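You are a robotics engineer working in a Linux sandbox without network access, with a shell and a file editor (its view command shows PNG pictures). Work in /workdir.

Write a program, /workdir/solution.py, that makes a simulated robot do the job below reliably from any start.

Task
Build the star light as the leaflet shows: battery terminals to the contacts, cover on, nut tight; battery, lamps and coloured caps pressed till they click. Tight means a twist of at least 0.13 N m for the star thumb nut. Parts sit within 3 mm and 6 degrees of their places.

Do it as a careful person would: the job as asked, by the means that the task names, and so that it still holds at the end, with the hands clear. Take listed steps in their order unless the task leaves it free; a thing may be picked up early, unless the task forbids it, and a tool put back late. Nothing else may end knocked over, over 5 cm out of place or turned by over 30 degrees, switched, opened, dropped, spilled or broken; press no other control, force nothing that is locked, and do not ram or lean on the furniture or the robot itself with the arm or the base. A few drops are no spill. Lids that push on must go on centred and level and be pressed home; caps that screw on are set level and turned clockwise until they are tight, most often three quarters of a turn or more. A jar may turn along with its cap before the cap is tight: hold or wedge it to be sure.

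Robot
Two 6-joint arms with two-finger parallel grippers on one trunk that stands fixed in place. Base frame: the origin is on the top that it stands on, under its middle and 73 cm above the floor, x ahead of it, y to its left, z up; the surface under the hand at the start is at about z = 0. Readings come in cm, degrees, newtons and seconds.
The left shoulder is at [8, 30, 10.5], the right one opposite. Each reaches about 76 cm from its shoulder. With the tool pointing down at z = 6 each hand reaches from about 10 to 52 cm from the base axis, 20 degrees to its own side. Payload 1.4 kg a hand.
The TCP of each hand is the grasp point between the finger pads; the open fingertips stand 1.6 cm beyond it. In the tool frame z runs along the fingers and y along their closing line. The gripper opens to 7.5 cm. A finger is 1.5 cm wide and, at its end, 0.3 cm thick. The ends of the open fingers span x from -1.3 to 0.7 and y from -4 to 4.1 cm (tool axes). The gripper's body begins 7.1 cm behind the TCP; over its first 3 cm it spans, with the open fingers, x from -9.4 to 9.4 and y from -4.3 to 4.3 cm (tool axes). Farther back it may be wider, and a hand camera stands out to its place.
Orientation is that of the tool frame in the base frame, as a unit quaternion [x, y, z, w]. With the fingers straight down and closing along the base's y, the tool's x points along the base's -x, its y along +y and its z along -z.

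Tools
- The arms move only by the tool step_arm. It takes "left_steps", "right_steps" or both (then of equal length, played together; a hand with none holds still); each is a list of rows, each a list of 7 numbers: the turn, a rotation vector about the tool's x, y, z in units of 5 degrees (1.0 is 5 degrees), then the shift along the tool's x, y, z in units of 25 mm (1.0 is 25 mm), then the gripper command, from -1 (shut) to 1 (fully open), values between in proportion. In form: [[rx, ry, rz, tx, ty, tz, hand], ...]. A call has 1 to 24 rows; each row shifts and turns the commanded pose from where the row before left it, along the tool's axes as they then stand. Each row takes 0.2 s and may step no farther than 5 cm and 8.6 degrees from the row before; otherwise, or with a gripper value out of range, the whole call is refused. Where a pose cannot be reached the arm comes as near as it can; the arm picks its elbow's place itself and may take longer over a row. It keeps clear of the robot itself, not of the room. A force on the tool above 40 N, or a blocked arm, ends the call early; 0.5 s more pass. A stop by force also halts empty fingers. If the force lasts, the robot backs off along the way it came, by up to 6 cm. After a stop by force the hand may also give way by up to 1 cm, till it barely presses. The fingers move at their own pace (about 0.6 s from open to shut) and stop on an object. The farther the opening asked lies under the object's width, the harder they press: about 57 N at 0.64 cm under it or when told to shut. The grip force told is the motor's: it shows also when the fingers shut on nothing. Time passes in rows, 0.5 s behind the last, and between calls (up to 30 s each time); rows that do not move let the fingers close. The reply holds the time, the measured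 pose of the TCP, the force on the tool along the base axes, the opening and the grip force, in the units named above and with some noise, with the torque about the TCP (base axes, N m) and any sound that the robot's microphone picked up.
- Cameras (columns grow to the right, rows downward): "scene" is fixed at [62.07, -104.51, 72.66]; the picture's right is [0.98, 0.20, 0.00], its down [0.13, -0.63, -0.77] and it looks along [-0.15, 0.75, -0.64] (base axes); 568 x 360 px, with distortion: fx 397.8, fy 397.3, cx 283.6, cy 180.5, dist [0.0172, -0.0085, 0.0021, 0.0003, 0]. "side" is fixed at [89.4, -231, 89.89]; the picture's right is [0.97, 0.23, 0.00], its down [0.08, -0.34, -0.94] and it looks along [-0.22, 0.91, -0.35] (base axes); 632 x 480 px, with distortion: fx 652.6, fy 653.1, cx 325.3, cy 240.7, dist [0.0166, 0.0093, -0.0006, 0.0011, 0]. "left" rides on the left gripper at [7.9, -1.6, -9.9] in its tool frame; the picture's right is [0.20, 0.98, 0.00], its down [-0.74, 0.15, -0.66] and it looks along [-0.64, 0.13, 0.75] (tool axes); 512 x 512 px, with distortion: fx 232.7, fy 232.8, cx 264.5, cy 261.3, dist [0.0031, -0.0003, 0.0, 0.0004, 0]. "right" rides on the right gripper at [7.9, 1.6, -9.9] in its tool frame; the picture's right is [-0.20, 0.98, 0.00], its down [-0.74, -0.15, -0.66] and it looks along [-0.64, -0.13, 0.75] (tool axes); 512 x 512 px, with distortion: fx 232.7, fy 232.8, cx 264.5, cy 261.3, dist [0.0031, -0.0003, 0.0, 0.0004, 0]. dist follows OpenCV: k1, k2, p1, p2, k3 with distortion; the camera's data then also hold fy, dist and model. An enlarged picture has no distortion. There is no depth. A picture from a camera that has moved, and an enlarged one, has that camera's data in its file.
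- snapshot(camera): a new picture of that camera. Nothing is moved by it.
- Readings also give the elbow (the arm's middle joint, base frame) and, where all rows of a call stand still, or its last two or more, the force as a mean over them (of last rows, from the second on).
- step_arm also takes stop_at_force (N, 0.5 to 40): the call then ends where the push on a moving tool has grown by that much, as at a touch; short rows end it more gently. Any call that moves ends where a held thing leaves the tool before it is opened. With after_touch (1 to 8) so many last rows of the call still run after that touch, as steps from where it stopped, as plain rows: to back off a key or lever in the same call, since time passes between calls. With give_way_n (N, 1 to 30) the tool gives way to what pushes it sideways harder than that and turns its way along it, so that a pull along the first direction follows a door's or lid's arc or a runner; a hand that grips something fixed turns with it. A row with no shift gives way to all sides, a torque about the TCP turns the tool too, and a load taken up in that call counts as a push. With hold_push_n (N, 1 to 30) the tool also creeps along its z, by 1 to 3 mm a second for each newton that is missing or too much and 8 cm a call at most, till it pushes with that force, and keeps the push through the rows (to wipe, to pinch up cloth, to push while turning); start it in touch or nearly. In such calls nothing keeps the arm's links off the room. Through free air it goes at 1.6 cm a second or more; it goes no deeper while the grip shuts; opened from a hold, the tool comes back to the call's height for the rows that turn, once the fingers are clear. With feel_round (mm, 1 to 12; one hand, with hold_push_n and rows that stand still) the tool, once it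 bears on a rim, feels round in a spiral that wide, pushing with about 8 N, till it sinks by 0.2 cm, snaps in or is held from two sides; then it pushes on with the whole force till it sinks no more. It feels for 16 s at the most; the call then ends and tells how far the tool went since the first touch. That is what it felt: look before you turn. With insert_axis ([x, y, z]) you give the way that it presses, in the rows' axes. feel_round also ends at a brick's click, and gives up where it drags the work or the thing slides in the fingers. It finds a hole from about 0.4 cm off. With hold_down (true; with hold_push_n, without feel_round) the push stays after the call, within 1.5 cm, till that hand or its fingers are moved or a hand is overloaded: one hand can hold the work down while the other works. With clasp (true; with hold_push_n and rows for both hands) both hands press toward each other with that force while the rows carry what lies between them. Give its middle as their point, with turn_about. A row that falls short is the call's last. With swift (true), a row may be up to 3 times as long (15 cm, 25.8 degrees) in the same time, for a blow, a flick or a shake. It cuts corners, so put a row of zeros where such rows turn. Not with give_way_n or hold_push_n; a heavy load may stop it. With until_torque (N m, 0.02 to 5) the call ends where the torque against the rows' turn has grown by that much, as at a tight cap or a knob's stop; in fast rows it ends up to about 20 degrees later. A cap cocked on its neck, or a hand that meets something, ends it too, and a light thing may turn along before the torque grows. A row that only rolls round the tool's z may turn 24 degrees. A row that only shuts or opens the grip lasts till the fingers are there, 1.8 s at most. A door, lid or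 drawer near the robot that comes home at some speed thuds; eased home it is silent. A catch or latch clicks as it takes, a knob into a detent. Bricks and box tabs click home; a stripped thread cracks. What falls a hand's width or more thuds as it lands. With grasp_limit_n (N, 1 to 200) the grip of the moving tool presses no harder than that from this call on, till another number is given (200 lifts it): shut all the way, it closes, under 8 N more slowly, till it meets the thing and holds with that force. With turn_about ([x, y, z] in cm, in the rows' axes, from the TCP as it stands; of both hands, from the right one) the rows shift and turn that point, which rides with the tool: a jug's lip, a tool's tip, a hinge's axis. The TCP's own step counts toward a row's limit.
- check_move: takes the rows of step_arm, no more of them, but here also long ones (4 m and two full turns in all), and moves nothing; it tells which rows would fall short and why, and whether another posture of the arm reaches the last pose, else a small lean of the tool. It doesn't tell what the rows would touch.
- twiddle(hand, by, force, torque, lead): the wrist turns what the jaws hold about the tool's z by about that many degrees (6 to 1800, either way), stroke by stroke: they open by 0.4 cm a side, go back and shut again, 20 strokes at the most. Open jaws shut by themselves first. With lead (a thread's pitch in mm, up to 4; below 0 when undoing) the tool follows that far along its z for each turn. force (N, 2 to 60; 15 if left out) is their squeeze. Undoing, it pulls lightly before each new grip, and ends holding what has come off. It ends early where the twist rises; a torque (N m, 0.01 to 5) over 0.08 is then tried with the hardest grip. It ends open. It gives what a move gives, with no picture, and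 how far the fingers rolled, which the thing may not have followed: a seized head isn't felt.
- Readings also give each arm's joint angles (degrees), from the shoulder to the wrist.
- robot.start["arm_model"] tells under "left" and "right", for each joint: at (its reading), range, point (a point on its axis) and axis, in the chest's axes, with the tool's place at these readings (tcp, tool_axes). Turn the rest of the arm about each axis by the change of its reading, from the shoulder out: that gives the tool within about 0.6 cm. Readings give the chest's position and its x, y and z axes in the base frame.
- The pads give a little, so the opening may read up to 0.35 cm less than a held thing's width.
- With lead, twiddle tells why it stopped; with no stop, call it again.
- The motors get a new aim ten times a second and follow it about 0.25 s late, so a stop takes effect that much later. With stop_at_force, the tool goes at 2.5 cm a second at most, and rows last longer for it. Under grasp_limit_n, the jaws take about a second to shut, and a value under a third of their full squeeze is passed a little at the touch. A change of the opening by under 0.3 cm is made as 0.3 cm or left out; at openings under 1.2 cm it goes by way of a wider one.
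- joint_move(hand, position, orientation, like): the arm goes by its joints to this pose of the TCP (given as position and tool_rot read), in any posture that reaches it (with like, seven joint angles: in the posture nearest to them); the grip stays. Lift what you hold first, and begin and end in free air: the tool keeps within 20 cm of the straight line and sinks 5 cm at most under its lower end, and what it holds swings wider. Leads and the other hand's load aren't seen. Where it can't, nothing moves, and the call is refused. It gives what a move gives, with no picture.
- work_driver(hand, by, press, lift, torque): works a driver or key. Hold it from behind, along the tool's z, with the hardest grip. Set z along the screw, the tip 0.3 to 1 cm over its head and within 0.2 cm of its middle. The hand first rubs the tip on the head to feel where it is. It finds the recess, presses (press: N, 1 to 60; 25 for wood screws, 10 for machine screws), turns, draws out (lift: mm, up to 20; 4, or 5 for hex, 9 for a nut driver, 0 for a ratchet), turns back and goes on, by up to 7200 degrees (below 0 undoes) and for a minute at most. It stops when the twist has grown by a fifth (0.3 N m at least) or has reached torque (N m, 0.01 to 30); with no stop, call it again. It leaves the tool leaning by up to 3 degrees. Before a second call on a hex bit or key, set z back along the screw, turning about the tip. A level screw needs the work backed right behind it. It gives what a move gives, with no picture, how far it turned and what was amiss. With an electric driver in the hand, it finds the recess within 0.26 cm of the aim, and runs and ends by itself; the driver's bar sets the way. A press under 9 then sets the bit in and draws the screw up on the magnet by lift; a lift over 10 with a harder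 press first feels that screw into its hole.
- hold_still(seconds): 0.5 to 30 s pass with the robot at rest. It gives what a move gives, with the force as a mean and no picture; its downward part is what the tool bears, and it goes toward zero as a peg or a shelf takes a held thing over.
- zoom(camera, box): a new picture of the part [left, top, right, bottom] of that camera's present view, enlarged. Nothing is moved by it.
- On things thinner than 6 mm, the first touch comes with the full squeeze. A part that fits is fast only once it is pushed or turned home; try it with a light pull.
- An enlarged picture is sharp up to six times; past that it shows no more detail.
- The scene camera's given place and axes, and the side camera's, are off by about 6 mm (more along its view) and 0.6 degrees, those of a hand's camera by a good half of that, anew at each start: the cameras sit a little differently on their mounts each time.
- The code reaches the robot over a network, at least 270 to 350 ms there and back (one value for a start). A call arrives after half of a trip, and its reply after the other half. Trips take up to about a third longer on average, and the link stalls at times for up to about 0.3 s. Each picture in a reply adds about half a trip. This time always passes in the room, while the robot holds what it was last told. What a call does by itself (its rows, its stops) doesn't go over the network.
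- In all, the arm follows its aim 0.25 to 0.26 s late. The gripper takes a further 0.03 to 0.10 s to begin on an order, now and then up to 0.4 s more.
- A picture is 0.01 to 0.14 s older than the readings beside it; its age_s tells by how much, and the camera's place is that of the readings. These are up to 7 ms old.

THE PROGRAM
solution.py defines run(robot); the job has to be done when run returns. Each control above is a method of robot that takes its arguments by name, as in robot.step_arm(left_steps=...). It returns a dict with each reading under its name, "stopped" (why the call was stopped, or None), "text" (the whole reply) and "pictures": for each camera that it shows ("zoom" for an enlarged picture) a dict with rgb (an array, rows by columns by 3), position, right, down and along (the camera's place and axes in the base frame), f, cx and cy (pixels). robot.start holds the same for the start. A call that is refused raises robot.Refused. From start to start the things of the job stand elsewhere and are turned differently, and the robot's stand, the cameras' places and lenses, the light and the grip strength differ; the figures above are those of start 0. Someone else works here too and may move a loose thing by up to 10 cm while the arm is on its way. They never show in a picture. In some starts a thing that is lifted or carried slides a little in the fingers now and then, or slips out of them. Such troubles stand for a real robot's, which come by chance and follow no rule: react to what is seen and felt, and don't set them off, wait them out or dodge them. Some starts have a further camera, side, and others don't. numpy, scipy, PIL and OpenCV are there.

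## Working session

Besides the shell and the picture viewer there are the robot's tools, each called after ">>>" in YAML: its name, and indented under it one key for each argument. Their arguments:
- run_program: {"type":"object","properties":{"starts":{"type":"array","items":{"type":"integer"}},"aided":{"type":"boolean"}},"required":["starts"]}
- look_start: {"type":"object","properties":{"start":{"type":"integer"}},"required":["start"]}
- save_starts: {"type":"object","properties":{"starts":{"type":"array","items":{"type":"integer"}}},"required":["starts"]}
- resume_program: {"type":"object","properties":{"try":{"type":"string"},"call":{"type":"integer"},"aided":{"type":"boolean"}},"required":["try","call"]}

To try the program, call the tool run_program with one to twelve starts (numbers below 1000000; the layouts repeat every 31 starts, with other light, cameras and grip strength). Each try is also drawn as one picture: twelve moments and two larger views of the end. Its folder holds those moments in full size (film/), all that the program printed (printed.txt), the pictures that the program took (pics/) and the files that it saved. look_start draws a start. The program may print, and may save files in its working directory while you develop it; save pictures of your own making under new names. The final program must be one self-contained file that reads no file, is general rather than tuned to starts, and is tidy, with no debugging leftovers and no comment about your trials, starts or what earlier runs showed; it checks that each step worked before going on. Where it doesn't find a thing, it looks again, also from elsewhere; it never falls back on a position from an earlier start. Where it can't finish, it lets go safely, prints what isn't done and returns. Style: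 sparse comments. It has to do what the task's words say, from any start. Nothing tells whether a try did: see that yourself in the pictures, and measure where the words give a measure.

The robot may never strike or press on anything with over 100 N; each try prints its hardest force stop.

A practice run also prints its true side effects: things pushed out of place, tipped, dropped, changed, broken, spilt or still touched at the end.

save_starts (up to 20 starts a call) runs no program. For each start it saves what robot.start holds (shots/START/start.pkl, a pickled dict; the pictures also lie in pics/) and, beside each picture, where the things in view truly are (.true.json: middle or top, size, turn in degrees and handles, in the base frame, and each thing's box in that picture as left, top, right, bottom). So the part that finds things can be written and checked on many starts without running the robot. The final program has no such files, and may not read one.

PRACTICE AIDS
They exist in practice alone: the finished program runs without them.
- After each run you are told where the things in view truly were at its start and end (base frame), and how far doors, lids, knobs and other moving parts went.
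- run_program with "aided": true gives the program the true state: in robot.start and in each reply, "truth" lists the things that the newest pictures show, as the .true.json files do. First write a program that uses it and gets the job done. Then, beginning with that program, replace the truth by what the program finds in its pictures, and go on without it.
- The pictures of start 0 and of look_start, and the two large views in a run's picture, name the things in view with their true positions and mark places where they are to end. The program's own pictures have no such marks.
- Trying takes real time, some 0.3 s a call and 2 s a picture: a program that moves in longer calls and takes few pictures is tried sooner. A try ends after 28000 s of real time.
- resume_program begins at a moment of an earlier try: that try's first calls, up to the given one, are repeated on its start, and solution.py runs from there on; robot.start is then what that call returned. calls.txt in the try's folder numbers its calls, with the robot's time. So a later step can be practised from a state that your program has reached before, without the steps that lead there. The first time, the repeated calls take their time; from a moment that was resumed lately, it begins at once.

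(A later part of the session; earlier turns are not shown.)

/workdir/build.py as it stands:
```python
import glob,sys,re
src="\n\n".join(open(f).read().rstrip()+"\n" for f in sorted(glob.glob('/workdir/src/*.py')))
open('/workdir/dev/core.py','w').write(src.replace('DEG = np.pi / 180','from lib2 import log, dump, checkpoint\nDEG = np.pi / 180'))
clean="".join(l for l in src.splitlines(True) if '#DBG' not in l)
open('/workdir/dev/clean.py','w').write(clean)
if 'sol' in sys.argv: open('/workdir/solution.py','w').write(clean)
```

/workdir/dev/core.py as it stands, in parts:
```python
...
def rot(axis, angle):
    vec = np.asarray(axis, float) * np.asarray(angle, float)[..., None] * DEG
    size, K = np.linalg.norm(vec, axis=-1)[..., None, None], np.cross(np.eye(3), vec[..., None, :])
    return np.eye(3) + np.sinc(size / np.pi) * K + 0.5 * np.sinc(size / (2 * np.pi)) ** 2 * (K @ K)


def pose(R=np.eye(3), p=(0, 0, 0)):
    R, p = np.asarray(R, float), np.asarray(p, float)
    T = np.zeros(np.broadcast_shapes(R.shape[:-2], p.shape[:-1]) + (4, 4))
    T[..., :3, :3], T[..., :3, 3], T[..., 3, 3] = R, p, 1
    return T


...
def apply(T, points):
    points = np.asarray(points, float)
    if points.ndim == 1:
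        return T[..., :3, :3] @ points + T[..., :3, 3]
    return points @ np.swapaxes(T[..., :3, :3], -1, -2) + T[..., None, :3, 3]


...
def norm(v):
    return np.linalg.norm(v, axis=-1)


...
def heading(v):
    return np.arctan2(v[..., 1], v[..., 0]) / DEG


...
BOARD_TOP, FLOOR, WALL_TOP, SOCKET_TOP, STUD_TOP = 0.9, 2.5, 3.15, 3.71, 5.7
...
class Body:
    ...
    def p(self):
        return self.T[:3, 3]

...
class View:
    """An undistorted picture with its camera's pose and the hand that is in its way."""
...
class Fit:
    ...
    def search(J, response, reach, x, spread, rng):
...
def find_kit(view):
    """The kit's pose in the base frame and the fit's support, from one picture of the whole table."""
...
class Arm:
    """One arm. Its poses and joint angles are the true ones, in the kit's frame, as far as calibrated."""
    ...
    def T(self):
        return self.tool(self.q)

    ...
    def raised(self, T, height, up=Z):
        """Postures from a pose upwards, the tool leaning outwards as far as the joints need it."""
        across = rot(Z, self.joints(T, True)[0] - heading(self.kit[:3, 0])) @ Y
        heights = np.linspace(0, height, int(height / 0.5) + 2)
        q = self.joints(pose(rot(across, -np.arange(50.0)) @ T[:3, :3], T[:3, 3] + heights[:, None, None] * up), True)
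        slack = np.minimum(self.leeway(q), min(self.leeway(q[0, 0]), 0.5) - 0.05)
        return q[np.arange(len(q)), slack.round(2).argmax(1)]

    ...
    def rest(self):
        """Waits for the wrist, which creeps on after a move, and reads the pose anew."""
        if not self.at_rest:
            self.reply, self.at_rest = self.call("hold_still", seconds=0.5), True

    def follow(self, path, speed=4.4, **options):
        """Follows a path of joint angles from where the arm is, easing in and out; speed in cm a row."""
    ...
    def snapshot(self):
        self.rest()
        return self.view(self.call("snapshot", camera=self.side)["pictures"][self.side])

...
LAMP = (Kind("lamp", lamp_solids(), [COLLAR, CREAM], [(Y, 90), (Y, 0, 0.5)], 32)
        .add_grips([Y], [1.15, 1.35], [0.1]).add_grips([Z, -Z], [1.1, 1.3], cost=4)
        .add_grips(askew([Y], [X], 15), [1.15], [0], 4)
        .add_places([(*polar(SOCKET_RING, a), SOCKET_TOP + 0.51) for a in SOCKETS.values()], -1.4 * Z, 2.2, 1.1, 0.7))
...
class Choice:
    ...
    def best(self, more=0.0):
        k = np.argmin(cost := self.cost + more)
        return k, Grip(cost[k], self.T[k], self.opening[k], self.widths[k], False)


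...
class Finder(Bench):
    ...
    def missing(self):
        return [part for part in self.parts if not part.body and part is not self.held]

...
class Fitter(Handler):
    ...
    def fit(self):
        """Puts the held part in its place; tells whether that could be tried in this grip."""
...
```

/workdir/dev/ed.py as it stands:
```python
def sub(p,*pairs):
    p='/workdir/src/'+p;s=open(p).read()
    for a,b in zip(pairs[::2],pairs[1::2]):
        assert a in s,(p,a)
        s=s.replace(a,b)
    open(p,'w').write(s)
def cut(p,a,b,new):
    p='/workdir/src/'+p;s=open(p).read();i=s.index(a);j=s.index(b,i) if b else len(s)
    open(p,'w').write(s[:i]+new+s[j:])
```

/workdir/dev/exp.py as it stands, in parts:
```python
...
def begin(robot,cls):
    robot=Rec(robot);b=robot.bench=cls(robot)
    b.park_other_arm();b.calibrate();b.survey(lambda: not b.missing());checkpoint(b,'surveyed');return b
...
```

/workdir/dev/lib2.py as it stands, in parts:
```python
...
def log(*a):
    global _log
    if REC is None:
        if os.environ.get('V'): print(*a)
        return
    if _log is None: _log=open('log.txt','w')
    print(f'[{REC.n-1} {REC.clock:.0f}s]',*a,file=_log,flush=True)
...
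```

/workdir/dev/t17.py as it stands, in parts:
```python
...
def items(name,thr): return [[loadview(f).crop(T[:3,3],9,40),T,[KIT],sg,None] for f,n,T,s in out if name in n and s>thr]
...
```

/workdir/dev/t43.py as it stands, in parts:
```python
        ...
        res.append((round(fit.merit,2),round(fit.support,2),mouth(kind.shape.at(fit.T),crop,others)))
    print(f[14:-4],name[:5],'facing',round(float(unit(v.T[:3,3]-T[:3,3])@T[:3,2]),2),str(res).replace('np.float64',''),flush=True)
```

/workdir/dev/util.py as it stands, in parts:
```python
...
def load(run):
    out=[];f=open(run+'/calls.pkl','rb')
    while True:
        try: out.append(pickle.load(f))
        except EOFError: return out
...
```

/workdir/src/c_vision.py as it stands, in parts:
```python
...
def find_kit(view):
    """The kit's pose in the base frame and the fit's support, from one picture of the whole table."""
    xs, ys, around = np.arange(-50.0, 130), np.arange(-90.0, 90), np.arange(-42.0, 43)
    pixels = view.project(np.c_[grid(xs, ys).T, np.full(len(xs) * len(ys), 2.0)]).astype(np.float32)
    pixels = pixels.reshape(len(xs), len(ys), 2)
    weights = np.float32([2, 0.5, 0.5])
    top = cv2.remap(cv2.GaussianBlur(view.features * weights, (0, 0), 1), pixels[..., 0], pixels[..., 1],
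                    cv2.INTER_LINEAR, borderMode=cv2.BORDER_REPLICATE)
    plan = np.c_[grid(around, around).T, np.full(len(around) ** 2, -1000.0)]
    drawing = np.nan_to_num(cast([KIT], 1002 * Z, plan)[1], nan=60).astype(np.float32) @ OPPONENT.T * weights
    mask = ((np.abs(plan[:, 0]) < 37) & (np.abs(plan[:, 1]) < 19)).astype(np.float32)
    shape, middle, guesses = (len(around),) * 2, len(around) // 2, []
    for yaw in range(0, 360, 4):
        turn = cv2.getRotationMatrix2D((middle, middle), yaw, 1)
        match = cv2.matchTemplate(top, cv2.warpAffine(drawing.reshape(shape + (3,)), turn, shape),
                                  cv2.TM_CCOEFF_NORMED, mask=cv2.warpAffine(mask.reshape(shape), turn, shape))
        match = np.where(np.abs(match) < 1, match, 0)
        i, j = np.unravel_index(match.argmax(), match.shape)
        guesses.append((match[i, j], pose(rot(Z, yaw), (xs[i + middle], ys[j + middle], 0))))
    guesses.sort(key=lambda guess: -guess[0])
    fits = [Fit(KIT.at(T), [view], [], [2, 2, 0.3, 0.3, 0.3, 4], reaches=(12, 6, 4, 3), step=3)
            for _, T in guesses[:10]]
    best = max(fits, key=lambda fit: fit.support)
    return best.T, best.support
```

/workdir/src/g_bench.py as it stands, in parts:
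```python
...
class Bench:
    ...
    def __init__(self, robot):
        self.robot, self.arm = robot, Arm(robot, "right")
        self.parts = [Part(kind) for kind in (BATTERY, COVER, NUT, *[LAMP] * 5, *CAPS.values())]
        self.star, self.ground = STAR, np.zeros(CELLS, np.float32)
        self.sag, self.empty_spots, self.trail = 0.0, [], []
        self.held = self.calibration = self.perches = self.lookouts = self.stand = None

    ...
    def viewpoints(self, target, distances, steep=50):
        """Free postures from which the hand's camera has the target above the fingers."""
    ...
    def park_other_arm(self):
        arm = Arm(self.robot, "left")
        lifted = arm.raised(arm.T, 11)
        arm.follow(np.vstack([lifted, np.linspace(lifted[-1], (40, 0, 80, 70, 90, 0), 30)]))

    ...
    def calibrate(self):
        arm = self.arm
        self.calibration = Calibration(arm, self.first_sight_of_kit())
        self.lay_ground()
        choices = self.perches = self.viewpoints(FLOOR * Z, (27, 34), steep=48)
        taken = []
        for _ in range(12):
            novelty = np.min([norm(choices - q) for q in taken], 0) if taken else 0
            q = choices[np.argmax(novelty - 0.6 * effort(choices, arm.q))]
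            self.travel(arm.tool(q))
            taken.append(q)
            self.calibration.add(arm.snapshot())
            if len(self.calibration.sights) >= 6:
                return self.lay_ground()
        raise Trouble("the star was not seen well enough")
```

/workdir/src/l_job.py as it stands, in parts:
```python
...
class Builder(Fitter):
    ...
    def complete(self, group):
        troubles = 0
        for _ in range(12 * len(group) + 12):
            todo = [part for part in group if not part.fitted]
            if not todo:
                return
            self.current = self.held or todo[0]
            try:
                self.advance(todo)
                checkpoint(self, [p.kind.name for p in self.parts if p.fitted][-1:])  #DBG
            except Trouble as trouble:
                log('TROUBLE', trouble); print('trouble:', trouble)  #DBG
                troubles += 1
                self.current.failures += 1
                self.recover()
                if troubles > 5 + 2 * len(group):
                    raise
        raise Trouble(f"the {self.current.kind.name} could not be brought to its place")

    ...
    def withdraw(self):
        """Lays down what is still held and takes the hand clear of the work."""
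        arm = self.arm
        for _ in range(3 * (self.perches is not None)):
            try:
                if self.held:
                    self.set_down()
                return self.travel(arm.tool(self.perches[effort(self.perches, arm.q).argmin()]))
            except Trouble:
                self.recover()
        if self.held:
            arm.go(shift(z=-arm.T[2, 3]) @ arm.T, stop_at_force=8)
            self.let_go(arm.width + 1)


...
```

```bash
cd /workdir; cat > solution.py <<'EOF'
import sys; sys.path.insert(0,'/workdir/dev')
from exp import *
def bag(robot,tag):
    r=robot.snapshot(camera='left');t=r.get('truth')
    if isinstance(t,dict): t=sum((v for v in t.values() if isinstance(v,list)),[])
    print(tag,[(x['centre'],x['top_z']) for x in t if 'kraft' in x['name']][:1])
def run(robot):
    arm=Arm(robot,'left');bag(robot,'start')
    arm.rest();bag(robot,'rest')
    for k in range(6):
        arm.follow(arm.raised(arm.T,1.0 if k<4 else 3.5),0.4);bag(robot,f'up {arm.T[2,3]:.1f}')
    arm.follow(np.linspace(arm.q,(40,0,80,70,90,0),30));bag(robot,'end')
EOF
```

```text
(no output)
```

>>> run_program:
  starts: [51,82,42]
  aided: true

```text
start 51: the program ran to its end; ended at 23 s after 17 calls; force stops 0; side effects: none; picture: runs/040_start51/film.png
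truly, at the start (base frame, cm): star battery cover middle [21.1, -2.7, 2.1], turned -69.0 degrees; block battery middle [21.3, 9.9, 1.5], turned -57.0 degrees; star thumb nut middle [19.9, -12.8, 1.6], turned -132.0 degrees; push-in lamp middle [14.4, -10.2, 1.7], turned -61.0 degrees; red lamp cap middle [64.4, -28.8, 2.8], turned 166.0 degrees; push-in lamp middle [26.6, 10.4, 1.7], turned -55.0 degrees; green lamp cap middle [75.0, -45.9, 1.9], turned 48.0 degrees; push-in lamp middle [29.9, -4.4, 1.7], turned 28.0 degrees; yellow lamp cap middle [72.9, -32.6, 2.8], turned -81.0 degrees; push-in lamp middle [6.4, 0.1, 0.8], turned 156.0 degrees; blue lamp cap middle [56.5, -43.3, 2.8], turned -61.0 degrees; push-in lamp middle [17.6, -7.4, 1.7], turned -22.0 degrees; pink lamp cap middle [48.5, -42.3, 2.8], turned 161.0 degrees; kraft party bag middle [43.9, 21.7, 5.9]; star light case middle [43.6, -17.2, 3.3], turned -45.0 degrees; star light kit board middle [43.3, -17.5, 1.1], turned -45.0 degrees
truly, at the end (base frame, cm): star battery cover middle [21.1, -2.7, 2.1], turned -69.0 degrees; block battery middle [21.3, 9.9, 1.5], turned -57.0 degrees; star thumb nut middle [19.9, -12.8, 1.6], turned -132.0 degrees; push-in lamp middle [14.4, -10.2, 1.7], turned -61.0 degrees; red lamp cap middle [64.4, -28.8, 2.8], turned 166.0 degrees; push-in lamp middle [26.6, 10.4, 1.7], turned -55.0 degrees; green lamp cap middle [75.0, -45.9, 1.9], turned 48.0 degrees; push-in lamp middle [29.9, -4.4, 1.7], turned 28.0 degrees; yellow lamp cap middle [72.9, -32.6, 2.8], turned -81.0 degrees; push-in lamp middle [6.4, 0.1, 0.8], turned 156.0 degrees; blue lamp cap middle [56.5, -43.3, 2.8], turned -61.0 degrees; push-in lamp middle [17.6, -7.4, 1.7], turned -22.0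 degrees; pink lamp cap middle [48.5, -42.3, 2.8], turned 161.0 degrees; star light case middle [43.6, -17.2, 3.3], turned -45.0 degrees; star light kit board middle [43.3, -17.5, 1.1], turned -45.0 degrees; favour box middle [10.5, 58.1, 3.3], turned 50.0 degrees
start [([43.9, 21.7, 5.9], 13.1)]
rest [([43.9, 21.7, 5.9], 13.1)]
up 13.4 [([43.7, 22.0, 6.3], 14.0)]
up 14.5 [([43.1, 22.4, 5.9], 13.1)]
up 15.4 [([43.1, 22.4, 5.9], 13.1)]
up 16.3 [([43.1, 22.4, 5.9], 13.1)]
up 20.0 [([43.1, 22.4, 5.9], 13.1)]
up 23.5 [([43.1, 22.4, 5.9], 13.1)]
end []

start 82: the program ran to its end; ended at 21 s after 17 calls; force stops 0; side effects: none; picture: runs/040_start82/film.png
truly, at the start (base frame, cm): star battery cover middle [21.1, -2.7, 2.1], turned -69.0 degrees; block battery middle [21.3, 9.9, 1.5], turned -57.0 degrees; star thumb nut middle [19.9, -12.8, 1.6], turned -132.0 degrees; push-in lamp middle [14.4, -10.2, 1.7], turned -61.0 degrees; red lamp cap middle [64.4, -28.8, 2.8], turned 166.0 degrees; push-in lamp middle [26.6, 10.4, 1.7], turned -55.0 degrees; green lamp cap middle [75.0, -45.9, 1.9], turned 48.0 degrees; push-in lamp middle [29.9, -4.4, 1.7], turned 28.0 degrees; yellow lamp cap middle [72.9, -32.6, 2.8], turned -81.0 degrees; push-in lamp middle [6.4, 0.1, 0.8], turned 156.0 degrees; blue lamp cap middle [56.5, -43.3, 2.8], turned -61.0 degrees; push-in lamp middle [17.6, -7.4, 1.7], turned -22.0 degrees; pink lamp cap middle [48.5, -42.3, 2.8], turned 161.0 degrees; kraft party bag middle [43.9, 21.3, 6.4]; star light case middle [43.6, -17.2, 3.3], turned -45.0 degrees; star light kit board middle [43.3, -17.5, 1.1], turned -45.0 degrees
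truly, at the end (base frame, cm): star battery cover middle [21.1, -2.7, 2.1], turned -69.0 degrees; block battery middle [21.3, 9.9, 1.5], turned -57.0 degrees; star thumb nut middle [19.9, -12.8, 1.6], turned -132.0 degrees; push-in lamp middle [14.4, -10.2, 1.7], turned -61.0 degrees; red lamp cap middle [64.4, -28.8, 2.8], turned 166.0 degrees; push-in lamp middle [26.6, 10.4, 1.7], turned -55.0 degrees; green lamp cap middle [75.0, -45.9, 1.9], turned 48.0 degrees; push-in lamp middle [29.9, -4.4, 1.7], turned 28.0 degrees; yellow lamp cap middle [72.9, -32.6, 2.8], turned -81.0 degrees; push-in lamp middle [6.4, 0.1, 0.8], turned 156.0 degrees; blue lamp cap middle [56.5, -43.3, 2.8], turned -61.0 degrees; push-in lamp middle [17.6, -7.4, 1.7], turned -22.0 degrees; pink lamp cap middle [48.5, -42.3, 2.8], turned 161.0 degrees; star light case middle [43.6, -17.2, 3.3], turned -45.0 degrees; star light kit board middle [43.3, -17.5, 1.1], turned -45.0 degrees; favour box middle [10.5, 58.1, 3.3], turned 50.0 degrees
start [([43.9, 21.3, 6.4], 14.2)]
rest [([43.9, 21.3, 6.4], 14.2)]
up 13.5 [([43.6, 21.7, 6.9], 15.2)]
up 14.5 [([42.0, 22.8, 5.9], 13.1)]
up 15.4 [([42.0, 22.8, 5.9], 13.1)]
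up 16.4 [([42.0, 22.8, 5.9], 13.1)]
up 19.9 [([42.0, 22.8, 5.9], 13.1)]
up 23.3 [([42.0, 22.8, 5.9], 13.1)]
end []

start 42: the program ran to its end; ended at 21 s after 17 calls; force stops 0; side effects: none; picture: runs/040_start42/film.png
truly, at the start (base frame, cm): star battery cover middle [26.4, 1.6, 2.1], turned -45.0 degrees; block battery middle [18.1, 6.7, 1.5], turned 11.0 degrees; star thumb nut middle [32.8, 15.1, 1.6], turned -141.0 degrees; push-in lamp middle [13.2, 2.4, 0.8], turned 115.0 degrees; red lamp cap middle [73.9, -40.2, 2.3], turned -9.0 degrees; push-in lamp middle [17.0, -7.5, 1.7], turned 6.0 degrees; green lamp cap middle [48.4, -41.9, 2.8], turned 81.0 degrees; push-in lamp middle [40.5, 13.4, 0.8], turned -129.0 degrees; yellow lamp cap middle [62.7, -28.1, 2.8], turned -19.0 degrees; push-in lamp middle [29.9, -6.2, 1.7], turned -73.0 degrees; blue lamp cap middle [56.8, -41.1, 2.8], turned 111.0 degrees; push-in lamp middle [30.2, 3.7, 1.7], turned -55.0 degrees; pink lamp cap middle [58.3, -48.2, 2.8], turned -140.0 degrees; kraft party bag middle [45.8, 23.3, 6.5]; star light case middle [43.6, -17.2, 3.3], turned -45.0 degrees; star light kit board middle [43.3, -17.5, 1.1], turned -45.0 degrees
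truly, at the end (base frame, cm): star battery cover middle [26.4, 1.6, 2.1], turned -45.0 degrees; block battery middle [18.1, 6.7, 1.5], turned 11.0 degrees; star thumb nut middle [32.8, 15.1, 1.6], turned -141.0 degrees; push-in lamp middle [13.2, 2.4, 0.8], turned 115.0 degrees; red lamp cap middle [73.9, -40.2, 2.3], turned -9.0 degrees; push-in lamp middle [17.0, -7.5, 1.7], turned 6.0 degrees; green lamp cap middle [48.4, -41.9, 2.8], turned 81.0 degrees; push-in lamp middle [40.5, 13.4, 0.8], turned -129.0 degrees; yellow lamp cap middle [62.7, -28.1, 2.8], turned -19.0 degrees; push-in lamp middle [29.9, -6.2, 1.7], turned -73.0 degrees; blue lamp cap middle [56.8, -41.1, 2.8], turned 111.0 degrees; push-in lamp middle [30.2, 3.7, 1.7], turned -55.0 degrees; pink lamp cap middle [58.3, -48.2, 2.8], turned -140.0 degrees; star light case middle [43.6, -17.2, 3.3], turned -45.0 degrees; star light kit board middle [43.3, -17.5, 1.1], turned -45.0 degrees; basket middle [0.3, 56.1, 8.3], turned 44.0 degrees
start [([45.8, 23.3, 6.5], 14.4)]
rest [([45.8, 23.3, 6.5], 14.4)]
up 14.3 [([46.1, 23.0, 5.9], 13.1)]
up 15.2 [([46.1, 23.0, 5.9], 13.1)]
up 16.2 [([46.1, 23.0, 5.9], 13.1)]
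up 17.1 [([46.1, 23.0, 5.9], 13.1)]
up 20.6 [([46.1, 23.0, 5.9], 13.1)]
up 24.1 [([46.1, 23.0, 5.9], 13.1)]
end []
```

```bash
cd /workdir; cat > /tmp/e5.py <<'EOF'
import sys; sys.path.insert(0,'/workdir/dev')
from ed import *
sub('g_bench.py','''        arm = Arm(self.robot, "left")
        lifted = arm.raised(arm.T, 11)
''','''        """Its fingers may start against something light, which a quick lift would fling away."""
        arm = Arm(self.robot, "left")
        arm.follow(arm.raised(arm.T, 4.5), 0.25)
        lifted = arm.raised(arm.T, 6.5)
''')
EOF
python3 /tmp/e5.py; python3 build.py; cat > dev/t72.py <<'EOF'
from util import *
import re
ORG={13:(39.04,-21.76),27:(39.04,-21.76),28:(39.04,-21.76),17:(35.54,-25.26)}
def pictures():
    seen={}
    for f in sorted(glob.glob('/workdir/shots/*/pics/000_s*.png')+glob.glob('/workdir/runs/*/pics/000_s*.png')):
        m=re.search(r'shots/(\d+)/|start(\d+)/',f);n=int(m[1] or m[2]);seen.setdefault((n,f.split('_')[-1][:-4]),f)
    return seen
def view(f): return View(dict(json.load(open(f[:-4]+'.json')),rgb=cv2.imread(f)[:,:,::-1]))
if __name__=='__main__':
    for i,((n,cam),f) in enumerate(sorted(pictures().items())):
        if cam!='scene' or n%2!=int(sys.argv[1]): continue
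        T,s=find_kit(view(f));e=T[:2,3]-ORG.get(n%31,(42.54,-18.26));y=heading(T[:3,0])+45
        print(n,cam,round(s,2),e.round(1),round(y,1),'WRONG' if norm(e)>3 or abs(y)>5 else '',flush=True)
EOF
cd dev; (python3 t72.py 0 > /tmp/o0 &  python3 t72.py 1 > /tmp/o1; wait); cat /tmp/o0 /tmp/o1 | sort -n | awk '$3<0.6 || /WRONG/'; cat /tmp/o0 /tmp/o1 | wc -l
```

```text
3 scene 0.17 [-48.8 -30. ] 180.5 WRONG
4 scene 0.57 [-1.3  1.1] -0.2 
6 scene 0.55 [-0.4  0.4] 0.7 
7 scene 0.06 [-46.6   5.7] 135.0 WRONG
8 scene 0.59 [ 0.5 -0.3] 0.1 
9 scene 0.58 [-1.2  1.5] -0.2 
10 scene 0.58 [-0.6  0.6] 0.7 
12 scene 0.1 [-27.7  29.1] 181.2 WRONG
13 scene 0.05 [-19.4  58.5] 45.7 WRONG
16 scene 0.06 [-20.8  38.9] -25.6 WRONG
18 scene 0.05 [19.5 64.3] -131.6 WRONG
19 scene 0.55 [ 0.4 -0.6] -0.2 
20 scene 0.59 [0.2 0.9] 0.5 
21 scene 0.04 [-20.   56.7] 44.6 WRONG
23 scene 0.05 [-13.8  49.4] 34.7 WRONG
24 scene 0.08 [-20.5  40.5] -23.6 WRONG
28 scene 0.58 [0.2 0.4] 0.6 
29 scene 0.56 [-0.6  1.1] -0.4 
30 scene 0.59 [0.1 0.2] -0.2 
31 scene 0.52 [0.1 0.4] -0.5 
32 scene 0.56 [-1.4  0. ] 0.6 
33 scene 0.05 [-48.1   8.2] 135.2 WRONG
38 scene 0.07 [-14.4  39.7] 212.5 WRONG
42 scene 0.74 [29.  44.8] 0.3 WRONG
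46 scene 0.52 [0.3 0.6] 0.6 
47 scene 0.44 [-0.1  0.8] -0.5 
51 scene 0.07 [-25.1   2.8] 89.9 WRONG
46
```

```bash
cd /workdir; cat > dev/t73.py <<'EOF'
from t72 import *
import core
P=pictures();old=core.Fit
for n in map(int,sys.argv[1:]):
    fits=[]
    class F(old):
        def __init__(s,*a,**k): super().__init__(*a,**k);fits.append(s)
    core.Fit=F;core.find_kit(view(P[n,'scene']))
    print(n,[(round(f.support,2),f.count,int(norm(f.T[:2,3]-ORG.get(n%31,(42.54,-18.26)))),int(heading(f.T[:3,0])+45)) for f in fits])
EOF
cd dev; python3 t73.py 42 47 31 46 3 51 0 1 2 19 2>&1 | sed 's/np.float64//g'; python3 - <<'EOF'
from t72 import *
P=pictures()
ims=[cv2.imread(P[n,'scene']) for n in (3,7,12,13,16,18,21,23,24,33,38,47)]
ims=[cv2.resize(i,(480,304)) for i in ims]
cv2.imwrite('/workdir/m.png',np.vstack([np.hstack(ims[i:i+3]) for i in range(0,12,3)]))
EOF
```

```text
42 [((0.55), 643, 2, 0), ((0.55), 643, 2, 0), ((0.55), 643, 2, 0), ((0.55), 643, 2, 0), ((0.21), 649, 1, 179), ((0.21), 648, 0, 179), ((0.74), 31, 53, 0), ((0.07), 648, 1, 195), ((0.21), 647, 0, 180), ((0.21), 648, 1, 179)]
47 [((0.44), 527, 0, 0), ((0.44), 527, 0, 0), ((0.27), 529, 0, 216), ((0.27), 531, 0, 215), ((0.44), 527, 0, 0), ((0.44), 527, 0, 0), ((0.2), 545, 2, 179), ((0.27), 532, 0, 215), ((0.2), 545, 2, 179), ((0.26), 532, 1, 214)]
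31 [((0.52), 506, 0, 0), ((0.52), 506, 0, 0), ((0.52), 506, 0, 0), ((0.52), 506, 0, 0), ((0.52), 506, 0, 0), ((0.52), 506, 0, 0), ((0.19), 519, 2, 180), ((0.3), 510, 0, 144), ((0.19), 518, 2, 180), ((0.19), 518, 2, 180)]
46 [((0.51), 653, 0, 0), ((0.52), 653, 0, 0), ((0.51), 653, 0, 0), ((0.51), 658, 0, 0), ((0.51), 657, 0, 0), ((0.23), 673, 3, 180), ((0.3), 658, 0, 144), ((0.3), 659, 0, 216), ((0.23), 673, 3, 180), ((0.08), 618, 4, -13)]
3 [((0.04), 480, 63, -14), ((0.03), 465, 64, -21), ((0.04), 477, 63, -13), ((0.04), 456, 66, -23), ((0.03), 458, 64, -31), ((0.17), 408, 57, 180), ((0.05), 549, 45, 204), ((0.17), 404, 57, 180), ((0.04), 476, 63, -12), ((0.04), 467, 64, -38)]
51 [((0.07), 500, 47, -31), ((0.06), 507, 47, -25), ((0.07), 500, 48, -32), ((0.06), 507, 47, -25), ((0.06), 490, 45, -15), ((0.02), 609, 52, 152), ((0.04), 498, 45, -13), ((0.07), 661, 25, 89), ((0.02), 612, 50, 156), ((0.02), 599, 52, 149)]
0 [((0.71), 571, 1, 0), ((0.71), 571, 1, 0), ((0.71), 572, 1, 0), ((0.71), 570, 1, 0), ((0.3), 607, 1, 179), ((0.3), 607, 1, 179), ((0.3), 607, 1, 179), ((0.3), 607, 1, 179), ((0.03), 344, 58, 36), ((0.04), 331, 61, 38)]
1 [((0.63), 551, 0, 0), ((0.63), 551, 0, 0), ((0.63), 552, 0, 0), ((0.63), 551, 0, 0), ((0.3), 564, 2, 179), ((0.3), 565, 2, 179), ((0.07), 561, 0, 168), ((0.3), 566, 2, 179), ((0.29), 566, 2, 179), ((0.07), 554, 1, 165)]
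2 [((0.66), 710, 1, 0), ((0.66), 711, 1, 0), ((0.31), 712, 3, 180), ((0.31), 712, 3, 179), ((0.66), 711, 1, 0), ((0.66), 710, 1, 0), ((0.34), 726, 1, 215), ((0.34), 727, 1, 215), ((0.06), 700, 5, 199), ((0.31), 712, 3, 180)]
19 [((0.55), 763, 0, 0), ((0.55), 763, 0, 0), ((0.55), 764, 0, 0), ((0.55), 763, 0, 0), ((0.07), 748, 2, 196), ((0.22), 773, 2, 180), ((0.22), 773, 2, 180), ((0.22), 773, 2, 180), ((0.22), 773, 2, 180), ((0.07), 743, 2, 201)]
```

View /workdir/m.png

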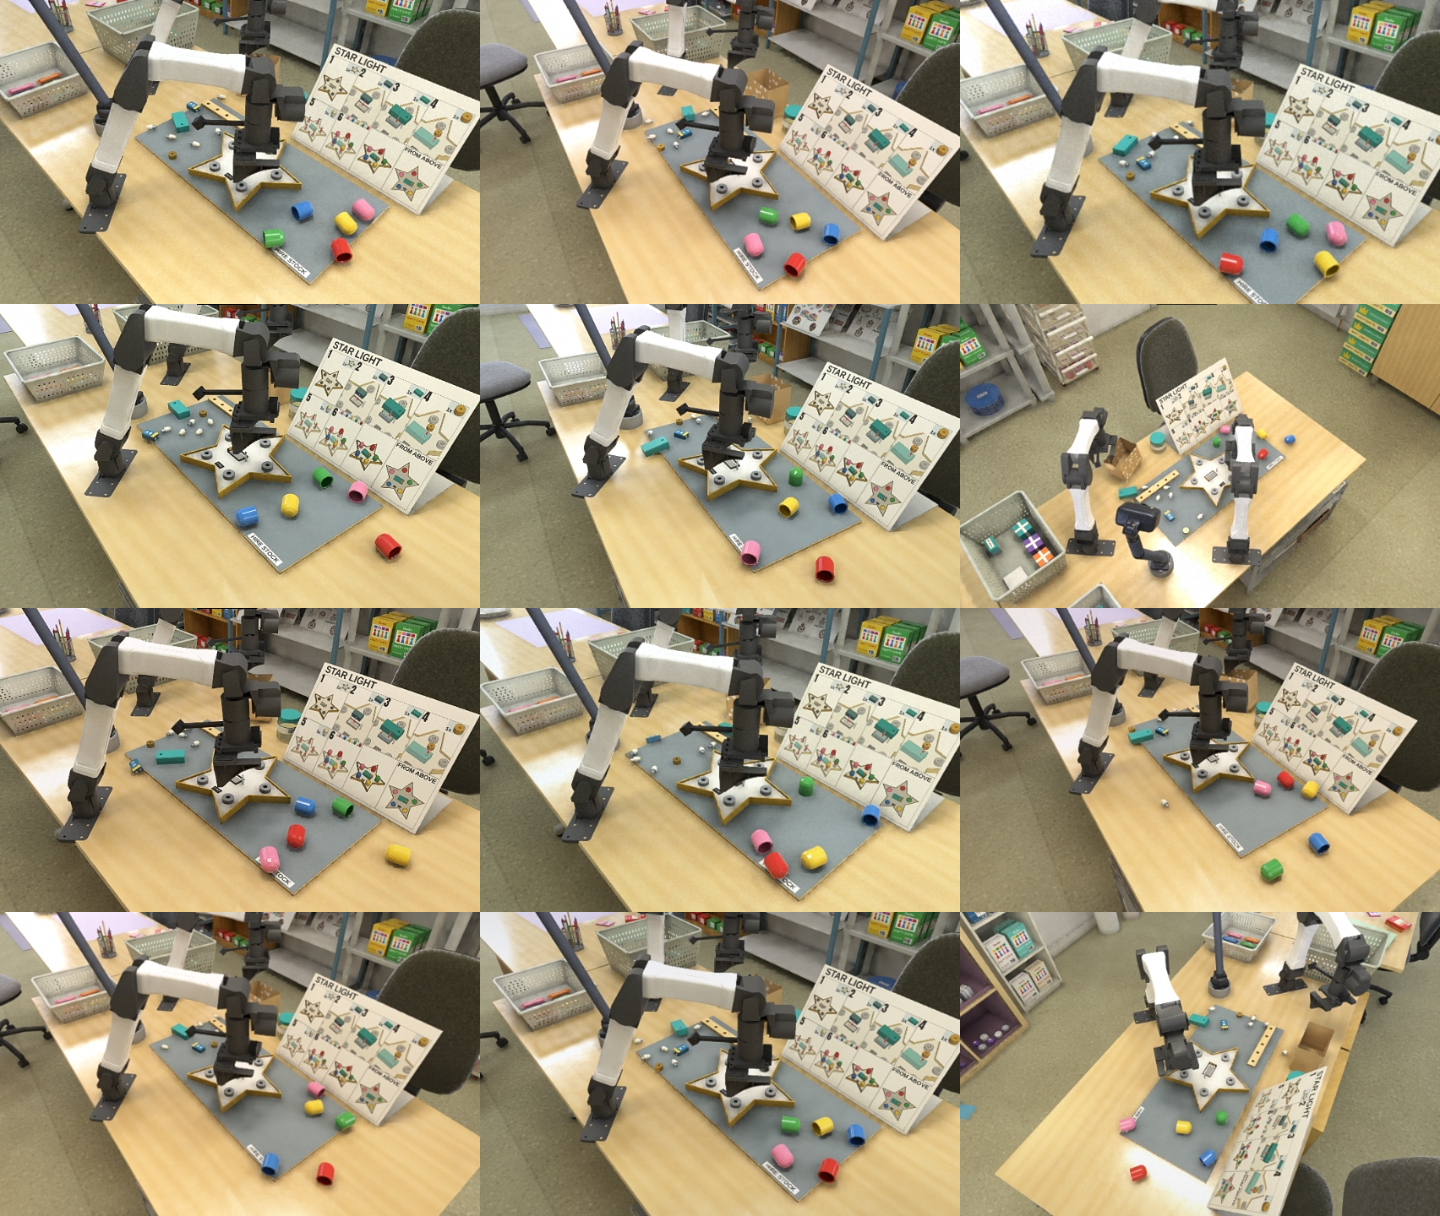

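```bash
cd /workdir; cat > /tmp/e6.py <<'EOF'
import sys; sys.path.insert(0,'/workdir/dev')
from ed import *
sub('c_vision.py','''    best = max(fits, key=lambda fit: fit.support)
    return best.T, best.support''','''    return max(((fit.T, fit.support * min(fit.count / 300, 1)) for fit in fits), key=lambda found: found[1])''')
sub('g_bench.py','''        choices = self.perches = self.viewpoints(FLOOR * Z, (27, 34), steep=48)
        taken = []
        for _ in range(12):
''','''        choices = self.perches = self.viewpoints(FLOOR * Z, (27, 34), steep=48)
        taken = []
        for _ in range(min(12, len(choices))):
''','''        self.sag, self.empty_spots, self.trail = 0.0, [], []
        self.held = self.calibration = self.perches = self.lookouts = self.stand = None''','''        self.sag, self.empty_spots, self.trail, self.perches = 0.0, [], [], []
        self.held = self.calibration = self.lookouts = self.stand = None''')
sub('l_job.py','''        for _ in range(3 * (self.perches is not None)):''','''        for _ in range(3 if len(self.perches) else 0):''',
'''            except Trouble as trouble:
                log('TROUBLE', trouble); print('trouble:', trouble)  #DBG''','''            except (Trouble, ValueError) as trouble:
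                log('TROUBLE', trouble); print('trouble:', trouble if isinstance(trouble, Trouble) else __import__('traceback').format_exc())  #DBG''',
'''    except Trouble as trouble:
        print(f"Stopped: {trouble}.")''','''    except (Trouble, ValueError) as trouble:
        print(f"Stopped: {trouble}.")''')
EOF
python3 /tmp/e6.py; python3 build.py; cat build.py; cat > dev/wrap_begin.py <<'EOF'
import sys; sys.path.insert(0,'/workdir/dev')
from exp import *
def run(robot):
    b=begin(robot,Builder)
    print('kit',b.arm.kit[:2,3].round(1),'first',b.calibration.first[:2,3].round(1),'missing',[p.kind.name for p in b.missing()])
    print([(p.kind.name[:3],*map(float,apply(pose(rot(Z,-45),b.arm.kit[:3,3]),p.body.p).round(0)[:2])) for p in b.parts if p.body and p.kind is LAMP])
EOF
cp dev/wrap_begin.py solution.py; for r in 51 48 44 46 58; do echo == $r; ./L 039_start$r "" 230 | grep -B14 -A1 TROUBLE | grep -v "lower\|  dip \|CHECKP\|fingers" | head -90; done > /tmp/tr.txt; wc /tmp/tr.txt; head -100 /tmp/tr.txt
```

```text
import glob,sys,re
src="\n\n".join(open(f).read().rstrip()+"\n" for f in sorted(glob.glob('/workdir/src/*.py')))
open('/workdir/dev/core.py','w').write(src.replace('DEG = np.pi / 180','from lib2 import log, dump, checkpoint\nDEG = np.pi / 180'))
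clean="".join(l for l in src.splitlines(True) if '#DBG' not in l)
open('/workdir/dev/clean.py','w').write(clean)
if 'sol' in sys.argv: open('/workdir/solution.py','w').write(clean)
 174 1885 9622 /tmp/tr.txt
== 51
[118 242s] felt [-0.15 0.04 0.41] 0.56 [-2.9 -1. 5.4]
[120 245s] dip [-0.1 -0.12 -0. ] 0.12
[121 246s] dip [-0.06 0.05 -0. ] 0.23
[122 248s] dip [ 0.15 -0.04 -0. ] 0.2
[123 249s] dip [-0. 0.01 0. ] 0.1
[124 251s] dipped [-0.04 -0. 0.43] 0.43 [-2.8 -0.7 0.2]
[125 253s] sunk [-0.02 -0. 0.34] 0.43 [-1.7 -0.5 3.5]
[125 253s] felt [ 0.1 -0.06 0.34] 0.43 [-1.7 -0.5 3.5]
[126 255s] press 10 [-0.71 0.17 5.38] [ 2.2 -1.7 10. ] 2.5
[127 257s] press 17 [-0.72 0.17 5.22] [ 0.4 -1.6 16.3] 2.5
[128 259s] press 24 [-0.78 0.01 5.04] [ 2.2 -3.1 23.6] 2.5
[134 265s] sight 0.68 817 [-0.11 0.04 -0.11 -0.16 0.19 0.04]
[134 265s] sits battery 0.66 0.56 [ 0.22 -0.11 0.06 -1.86 12.65 0.04]
[135 265s] confirm battery 0.49 0.7 [ 0.13 -0.09 0.05 -2.22 14.38 -0.24] [-0.9 -0.04 3.41] [-0.25 -0.04 0.97]
[135 265s] TROUBLE the battery does not sit right
[137 273s] CHOOSE battery [1.44]
== 48
[108 242s] felt [-0.16 -0.09 0.31] 0.48 [ 3.2 -0.3 6.2]
[110 244s] dip [-0.01 -0.15 0. ] 0.14
[111 246s] dip [-0.02 -0.11 -0. ] 0.19
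[112 247s] dip [-0.06 0. 0. ] 0.2
[113 248s] dip [-0.04 0.01 0. ] 0.2
[114 250s] dipped [-0.1 -0.04 0.36] 0.46 [-1.4 0.2 3.7]
[115 252s] sunk [-0.11 -0.08 0.3 ] 0.48 [-0.9 -0.4 6.7]
[115 252s] felt [-0.23 -0.02 0.3 ] 0.48 [-0.9 -0.4 6.7]
[117 255s] dip [-0.03 -0.08 0. ] 0.12
[118 256s] dip [-0.02 -0.05 -0. ] 0.1
[119 257s] dip [-0. -0.04 -0. ] 0.11
[120 259s] dipped [ 0.02 -0.03 0.46] 0.62 [-1. -0.1 6. ]
[121 261s] sunk [-0.02 0. 0.46] 0.64 [ 0.4 -0.2 6.6]
[121 261s] felt [ 0.1 -0.06 0.46] 0.64 [ 0.4 -0.2 6.6]
[121 261s] TROUBLE the battery did not go in
[123 265s] bring battery [0.04] [ 0.03 -0. -1. ]
--
[150 302s] felt [-0.12 -0.07 0.29] 0.46 [-1.3 -0.8 6.3]
[152 305s] dip [ 0.1 -0.17 -0. ] 0.19
[153 307s] dip [-0. -0.12 -0. ] 0.19
[154 308s] dip [-0.02 -0.08 -0. ] 0.16
[155 309s] dip [0. 0.03 0. ] 0.19
[156 311s] dipped [ 0.03 -0.04 0.36] 0.47 [-0.6 0.6 4.2]
[157 313s] sunk [ 0.04 -0.04 0.28] 0.47 [ 2.4 -0.6 7. ]
[157 313s] felt [-0.08 0.02 0.28] 0.47 [ 2.4 -0.6 7. ]
[159 316s] dip [-0.1 0.06 -0. ] -0.01
[160 317s] dip [ 0.06 -0.01 -0. ] 0.07
[161 318s] dip [ 0.04 -0. 0. ] 0.08
[162 320s] dipped [ 0.05 -0.01 0.5 ] 0.67 [0.9 1.7 6.2]
[163 322s] sunk [ 0.05 -0.01 0.49] 0.67 [-0.4 1. 6.6]
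[163 322s] felt [ 0.17 -0.07 0.49] 0.67 [-0.4 1. 6.6]
[163 322s] TROUBLE the battery did not go in
[165 326s] bring battery [0.04] [ 0.01 -0. -1. ]
== 44
[46 112s] confirm battery 0.01 0.11 [ 0. -0.14 0.01 -0.26 0.03 0.66] [-24.47 -14.27 1.46] [-0.02 0. 1. ]
[47 112s] cand battery [-18.53 -11.41 2.29] battery 0.72 1
[48 112s] confirm battery 0.75 0.75 [-0. -0.02 -0.01 -0.34 0.06 -0.02] [-17.97 -11.07 1.73] [-0. -0.02 1. ]
[48 112s] plan battery 5.4 open 4.21 width 2.61 True tool z [-0.01 0.03 -1. ] y [ 0.47 -0.88 -0.03] [ 7.27 -0.23 -0.1 2.22 -0.94 -2.92]
[52 127s] confirm battery 0.69 0.65 [ 0.07 0.09 -0.02 -0.33 0.27 -1.08] [-18. -11.18 1.69] [-0.01 -0.04 1. ]
[52 127s] plan battery 1.5 open 4.21 width 2.61 True tool z [-0.01 0.05 -1. ] y [ 0.45 -0.89 -0.05] [-0.09 0.13 0.04 0.8 0.45 1.16]
[56 136s] at grip [-0.09 -0.01 -0.01] [-0.15 -0.04 -1.02] [ 0.1 -1. 1.4]
[57 138s] closed 2.55 2.61 31.8 [-0.05 0.08 -0.07]
[58 139s] bring battery [0.42] [-0. -0. -1.]
[61 148s] STOP step_arm stopped in row 1 (right hand): the held thing left the tool; the commanded pose is now the measured one
[61 148s] TROUBLE the battery slipped out
--
[109 227s] dip [-0.01 0.03 -0. ] 0.14
[110 228s] dipped [ 0. -0.13 0.39] 0.45 [-0.9 -0.1 2.3]
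[111 230s] sunk [-0.06 -0.1 0.31] 0.49 [ 3.1 -0.4 6.6]
[111 230s] felt [-0.18 -0.04 0.31] 0.49 [ 3.1 -0.4 6.6]
[113 233s] dip [-0.26 -0.24 -0. ] 0.24
[114 235s] dip [-0.04 0.01 -0. ] 0.33
[115 237s] dipped [-0.04 -0.08 0.28] 0.35 [-4.7 -0.2 2.5]
[116 239s] sunk [-0.09 -0.05 0.26] 0.47 [3.8 0.2 7.9]
[116 239s] felt [ 0.03 -0.11 0.26] 0.47 [3.8 0.2 7.9]
[117 241s] press 10 [-0.67 0.17 4.91] [ 1.2 -0.4 9.4] 2.51
[118 243s] press 17 [-0.68 0.15 4.65] [ 0.5 -1.2 16.6] 2.51
[119 245s] press 24 [-0.8 0.03 4.48] [ 1.2 -2.1 23.4] 2.51
[125 251s] sight 0.69 833 [-0.01 0.05 -0.08 -0.28 0.1 0.14]
[125 251s] sits battery 0.48 0.35 [ 0.35 -0.15 0.08 -2.47 7.08 0.16]
[125 251s] TROUBLE the battery is not home
[131 259s] sight 0.72 821 [ 0.06 0.1 -0.1 -0.2 0.28 0.01]
[131 259s] sits battery 0.65 0.53 [ 0.26 -0.03 0.26 0.05 9.28 -0.74]
[137 269s] press 10 [-0.89 0.09 6.16] [-1.3 -1.8 9.3] 0.0
[138 271s] press 17 [-0.96 0.07 6.12] [ 0.5 -1.9 16.9] 0.0
[139 273s] press 24 [-1.03 -0.04 5.96] [ 1.1 -3.3 23.2] 0.0
[140 275s] press 30 [-1.1 -0.1 5.63] [ 3.1 -4.3 27.9] 0.0
[141 277s] press 30 [-1.12 -0.11 5.54] [ 4. -4.2 30.8] 0.0
[142 279s] pressed [-0.09 -0. 0.49]
[142 279s] TROUBLE the battery did not click
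[144 282s] CHOOSE battery [0.17]
--
[181 335s] dip [ 0.03 -0.07 0. ] 0.2
[183 338s] dipped [-0.07 -0.19 0.32] 0.41 [ 1.5 -0.6 3.2]
[184 340s] sunk [-0.17 -0.13 0.27] 0.38 [ 1.7 -0.2 4.2]
[184 340s] felt [-0.17 -0.01 0.27] 0.38 [ 1.7 -0.2 4.2]
[186 342s] dip [ 0.06 -0.01 0. ] 0.22
[187 344s] dip [-0.01 0.04 0. ] 0.23
[188 346s] dipped [-0.06 -0.11 0.3 ] 0.34 [ 0. -0.2 1.3]
[189 348s] sunk [-0.09 -0.02 0.11] 0.21 [-0.4 -0.7 3.8]
[189 348s] felt [-0.09 -0.14 0.11] 0.21 [-0.4 -0.7 3.8]
[190 350s] press 10 [-0.61 0.16 4.83] [ 2.4 -0.5 12.3] 2.51
```

```bash
cd /workdir; ./L 039_start48 "" 200 | grep -v "lower\|  dip \|CHECKP\|fingers\|felt\|dipped" | head -75; ls runs/039_start48/d0[01]*_hand.jpg runs/039_start48/d0[01]*_sight.jpg | tr '\n' ' '
```

```text
[45 121s] CHOOSE battery [12.22]
[50 139s] confirm lamp 0.55 0.58 [-0.1 -0. 0.12 0.01 -0.22 0.03] [-33.47 -5.33 1.74] [-1. -0.01 -0.02]
[51 139s] cand lamp [-24.85 -15.75 1.67] lamp 0.26 2
[52 139s] confirm battery 0.88 0.88 [-0.09 -0.03 0.04 -0.54 -1.73 0.81] [-30.3 -14.07 1.53] [-0.04 -0.01 1. ]
[52 139s] plan battery 17.3 open 5.48 width 4.78 False tool z [ 0.1 0.22 -0.97] y [ 0.84 -0.54 -0.04] [ 0.31 -0.13 0.02 -1.6 -16.17 -1.58]
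[61 160s] at grip [-0. 0.07 -0.08] [-0.31 0.01 0.1 ] [-0.5 -1.6 0.7]
[62 161s] closed 4.74 4.78 34.0 [-0.12 0.04 -0.11]
[63 163s] set down battery 3.6 [19. -5. 1.76] [0. 0. 1.] [-0.09 0.24 -0.97] [-0. 0. 1.]
[70 182s] CHOOSE battery [1.16]
[74 188s] confirm battery 0.54 0.56 [-0.04 -0.02 -0.01 -0.25 0.07 -0.91] [18.97 -5.03 1.75] [-0. -0. 1.]
[74 188s] plan battery 0.7 open 4.21 width 2.61 True tool z [ 0. -0.01 -1. ] y [-0.33 0.94 -0.01] [ 0.04 -0.02 0.02 0.56 0.04 0.65]
[79 198s] at grip [ 0.04 0.07 -0.15] [ 0.01 0.49 -0.38] [-0.2 0.5 1.6]
[80 199s] closed 2.51 2.61 33.8 [ 0.05 -0.01 -0.28]
[81 201s] bring battery [0.18] [-0.01 -0. -1. ]
[85 206s] in hand battery 0.53 0.45 [-0.02 0.1 0.1 -0.19 2.53 -0.21] at [-0.01 0.1 1.54]
[85 206s] or 0.6 0.56 [-0.01 0. 0.54 -1.94 0.87 -0.18]
[87 206s] sight 0.7 734 [ 0.03 0.1 -0.19 -0.23 0.08 0.05]
[90 212s] dip [-0.13 -0.03 0. ] 0.51
[91 213s] dip [-0.05 -0.03 -0. ] 0.42
[92 215s] dip [-0.03 -0.02 -0. ] 0.42
[94 219s] sunk [-0.13 0.11 0.24] 0.43 [-2.7 -1.2 7. ]
[96 221s] dip [ 0.04 -0. -0. ] 0.04
[97 223s] STOP step_arm stopped in row 4 (right hand): the force on the tool changed by as much as was asked; the commanded pose now lies on the row's line, as far along as the tool got
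[98 225s] sunk [ 0. -0.04 0.46] 0.57 [-4.2 -0.2 4. ]
[100 228s] dip [ 0.15 0. -0. ] 0.21
[101 229s] dip [ 0.14 0.07 -0. ] 0.31
[102 231s] dip [ 0.01 0.02 -0. ] 0.25
[104 235s] sunk [-0.24 -0.11 0.35] 0.49 [0.7 0. 5.2]
[106 237s] dip [-0.04 -0. 0. ] 0.2
[108 242s] sunk [-0.16 0.03 0.31] 0.48 [ 3.2 -0.3 6.2]
[110 244s] dip [-0.01 -0.15 0. ] 0.14
[111 246s] dip [-0.02 -0.11 -0. ] 0.19
[112 247s] dip [-0.06 0. 0. ] 0.2
[113 248s] dip [-0.04 0.01 0. ] 0.2
[115 252s] sunk [-0.11 -0.08 0.3 ] 0.48 [-0.9 -0.4 6.7]
[117 255s] dip [-0.03 -0.08 0. ] 0.12
[118 256s] dip [-0.02 -0.05 -0. ] 0.1
[119 257s] dip [-0. -0.04 -0. ] 0.11
[121 261s] sunk [-0.02 0. 0.46] 0.64 [ 0.4 -0.2 6.6]
[121 261s] TROUBLE the battery did not go in
[123 265s] bring battery [0.04] [ 0.03 -0. -1. ]
[127 269s] in hand battery 0.54 0.47 [-0. 0.02 -0.01 0.08 -1.61 0.22] at [-0.02 0.12 1.53]
[127 269s] or 0.6 0.55 [-0. -0.09 0.36 -1.85 -4.05 0.4 ]
[129 269s] sight 0.74 738 [ 0.03 0.06 -0.17 -0.14 0.08 0.12]
[132 274s] dip [-0.07 -0.09 -0. ] 0.45
[133 276s] dip [-0. -0.03 -0. ] 0.35
[135 280s] sunk [-0.13 0.05 0.26] 0.44 [ 0.4 -0.4 6.6]
[137 282s] dip [-0.02 -0.03 -0. ] 0.21
[139 286s] sunk [-0.09 -0.04 0.24] 0.42 [ 0.6 -0.1 6.7]
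[141 289s] dip [ 0.02 -0.11 0. ] 0.03
[142 290s] dip [-0. -0.06 -0. ] 0.04
[143 291s] dip [ 0.01 -0.04 -0. ] 0.04
[144 292s] dip [ 0.03 0.04 -0. ] 0.07
[146 296s] sunk [-0.2 -0.03 0.27] 0.43 [ 0.4 -1.4 6. ]
[148 298s] dip [ 0.01 -0.01 -0. ] 0.11
[150 302s] sunk [-0.12 0.05 0.29] 0.46 [-1.3 -0.8 6.3]
[152 305s] dip [ 0.1 -0.17 -0. ] 0.19
[153 307s] dip [-0. -0.12 -0. ] 0.19
[154 308s] dip [-0.02 -0.08 -0. ] 0.16
[155 309s] dip [0. 0.03 0. ] 0.19
[157 313s] sunk [ 0.04 -0.04 0.28] 0.47 [ 2.4 -0.6 7. ]
[159 316s] dip [-0.1 0.06 -0. ] -0.01
[160 317s] dip [ 0.06 -0.01 -0. ] 0.07
[161 318s] dip [ 0.04 -0. 0. ] 0.08
[163 322s] sunk [ 0.05 -0.01 0.49] 0.67 [-0.4 1. 6.6]
[163 322s] TROUBLE the battery did not go in
[165 326s] bring battery [0.04] [ 0.01 -0. -1. ]
[169 330s] in hand battery 0.53 0.48 [-0. 0. 0.01 -0.03 -0.38 -0.01] at [-0.03 0.12 1.53]
[169 330s] or 0.58 0.54 [-0. -0.1 0.37 -1.78 -2.53 0.05]
[171 330s] sight 0.72 738 [ 0.07 0.05 -0.16 -0.27 0.08 0.16]
[174 335s] dip [ 0.02 -0.07 -0. ] 0.35
[175 337s] dip [-0.02 -0.04 -0. ] 0.35
[176 338s] dip [-0.04 0.01 -0. ] 0.33
[178 342s] sunk [-0.04 0.03 0.24] 0.42 [ 0.3 -0.6 6.7]
[180 344s] dip [ 0.11 0.06 -0. ] -0.03
runs/039_start48/d0085_hand.jpg runs/039_start48/d0087_sight.jpg runs/039_start48/d0127_hand.jpg runs/039_start48/d0129_sight.jpg runs/039_start48/d0169_hand.jpg runs/039_start48/d0171_sight.jpg 
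```

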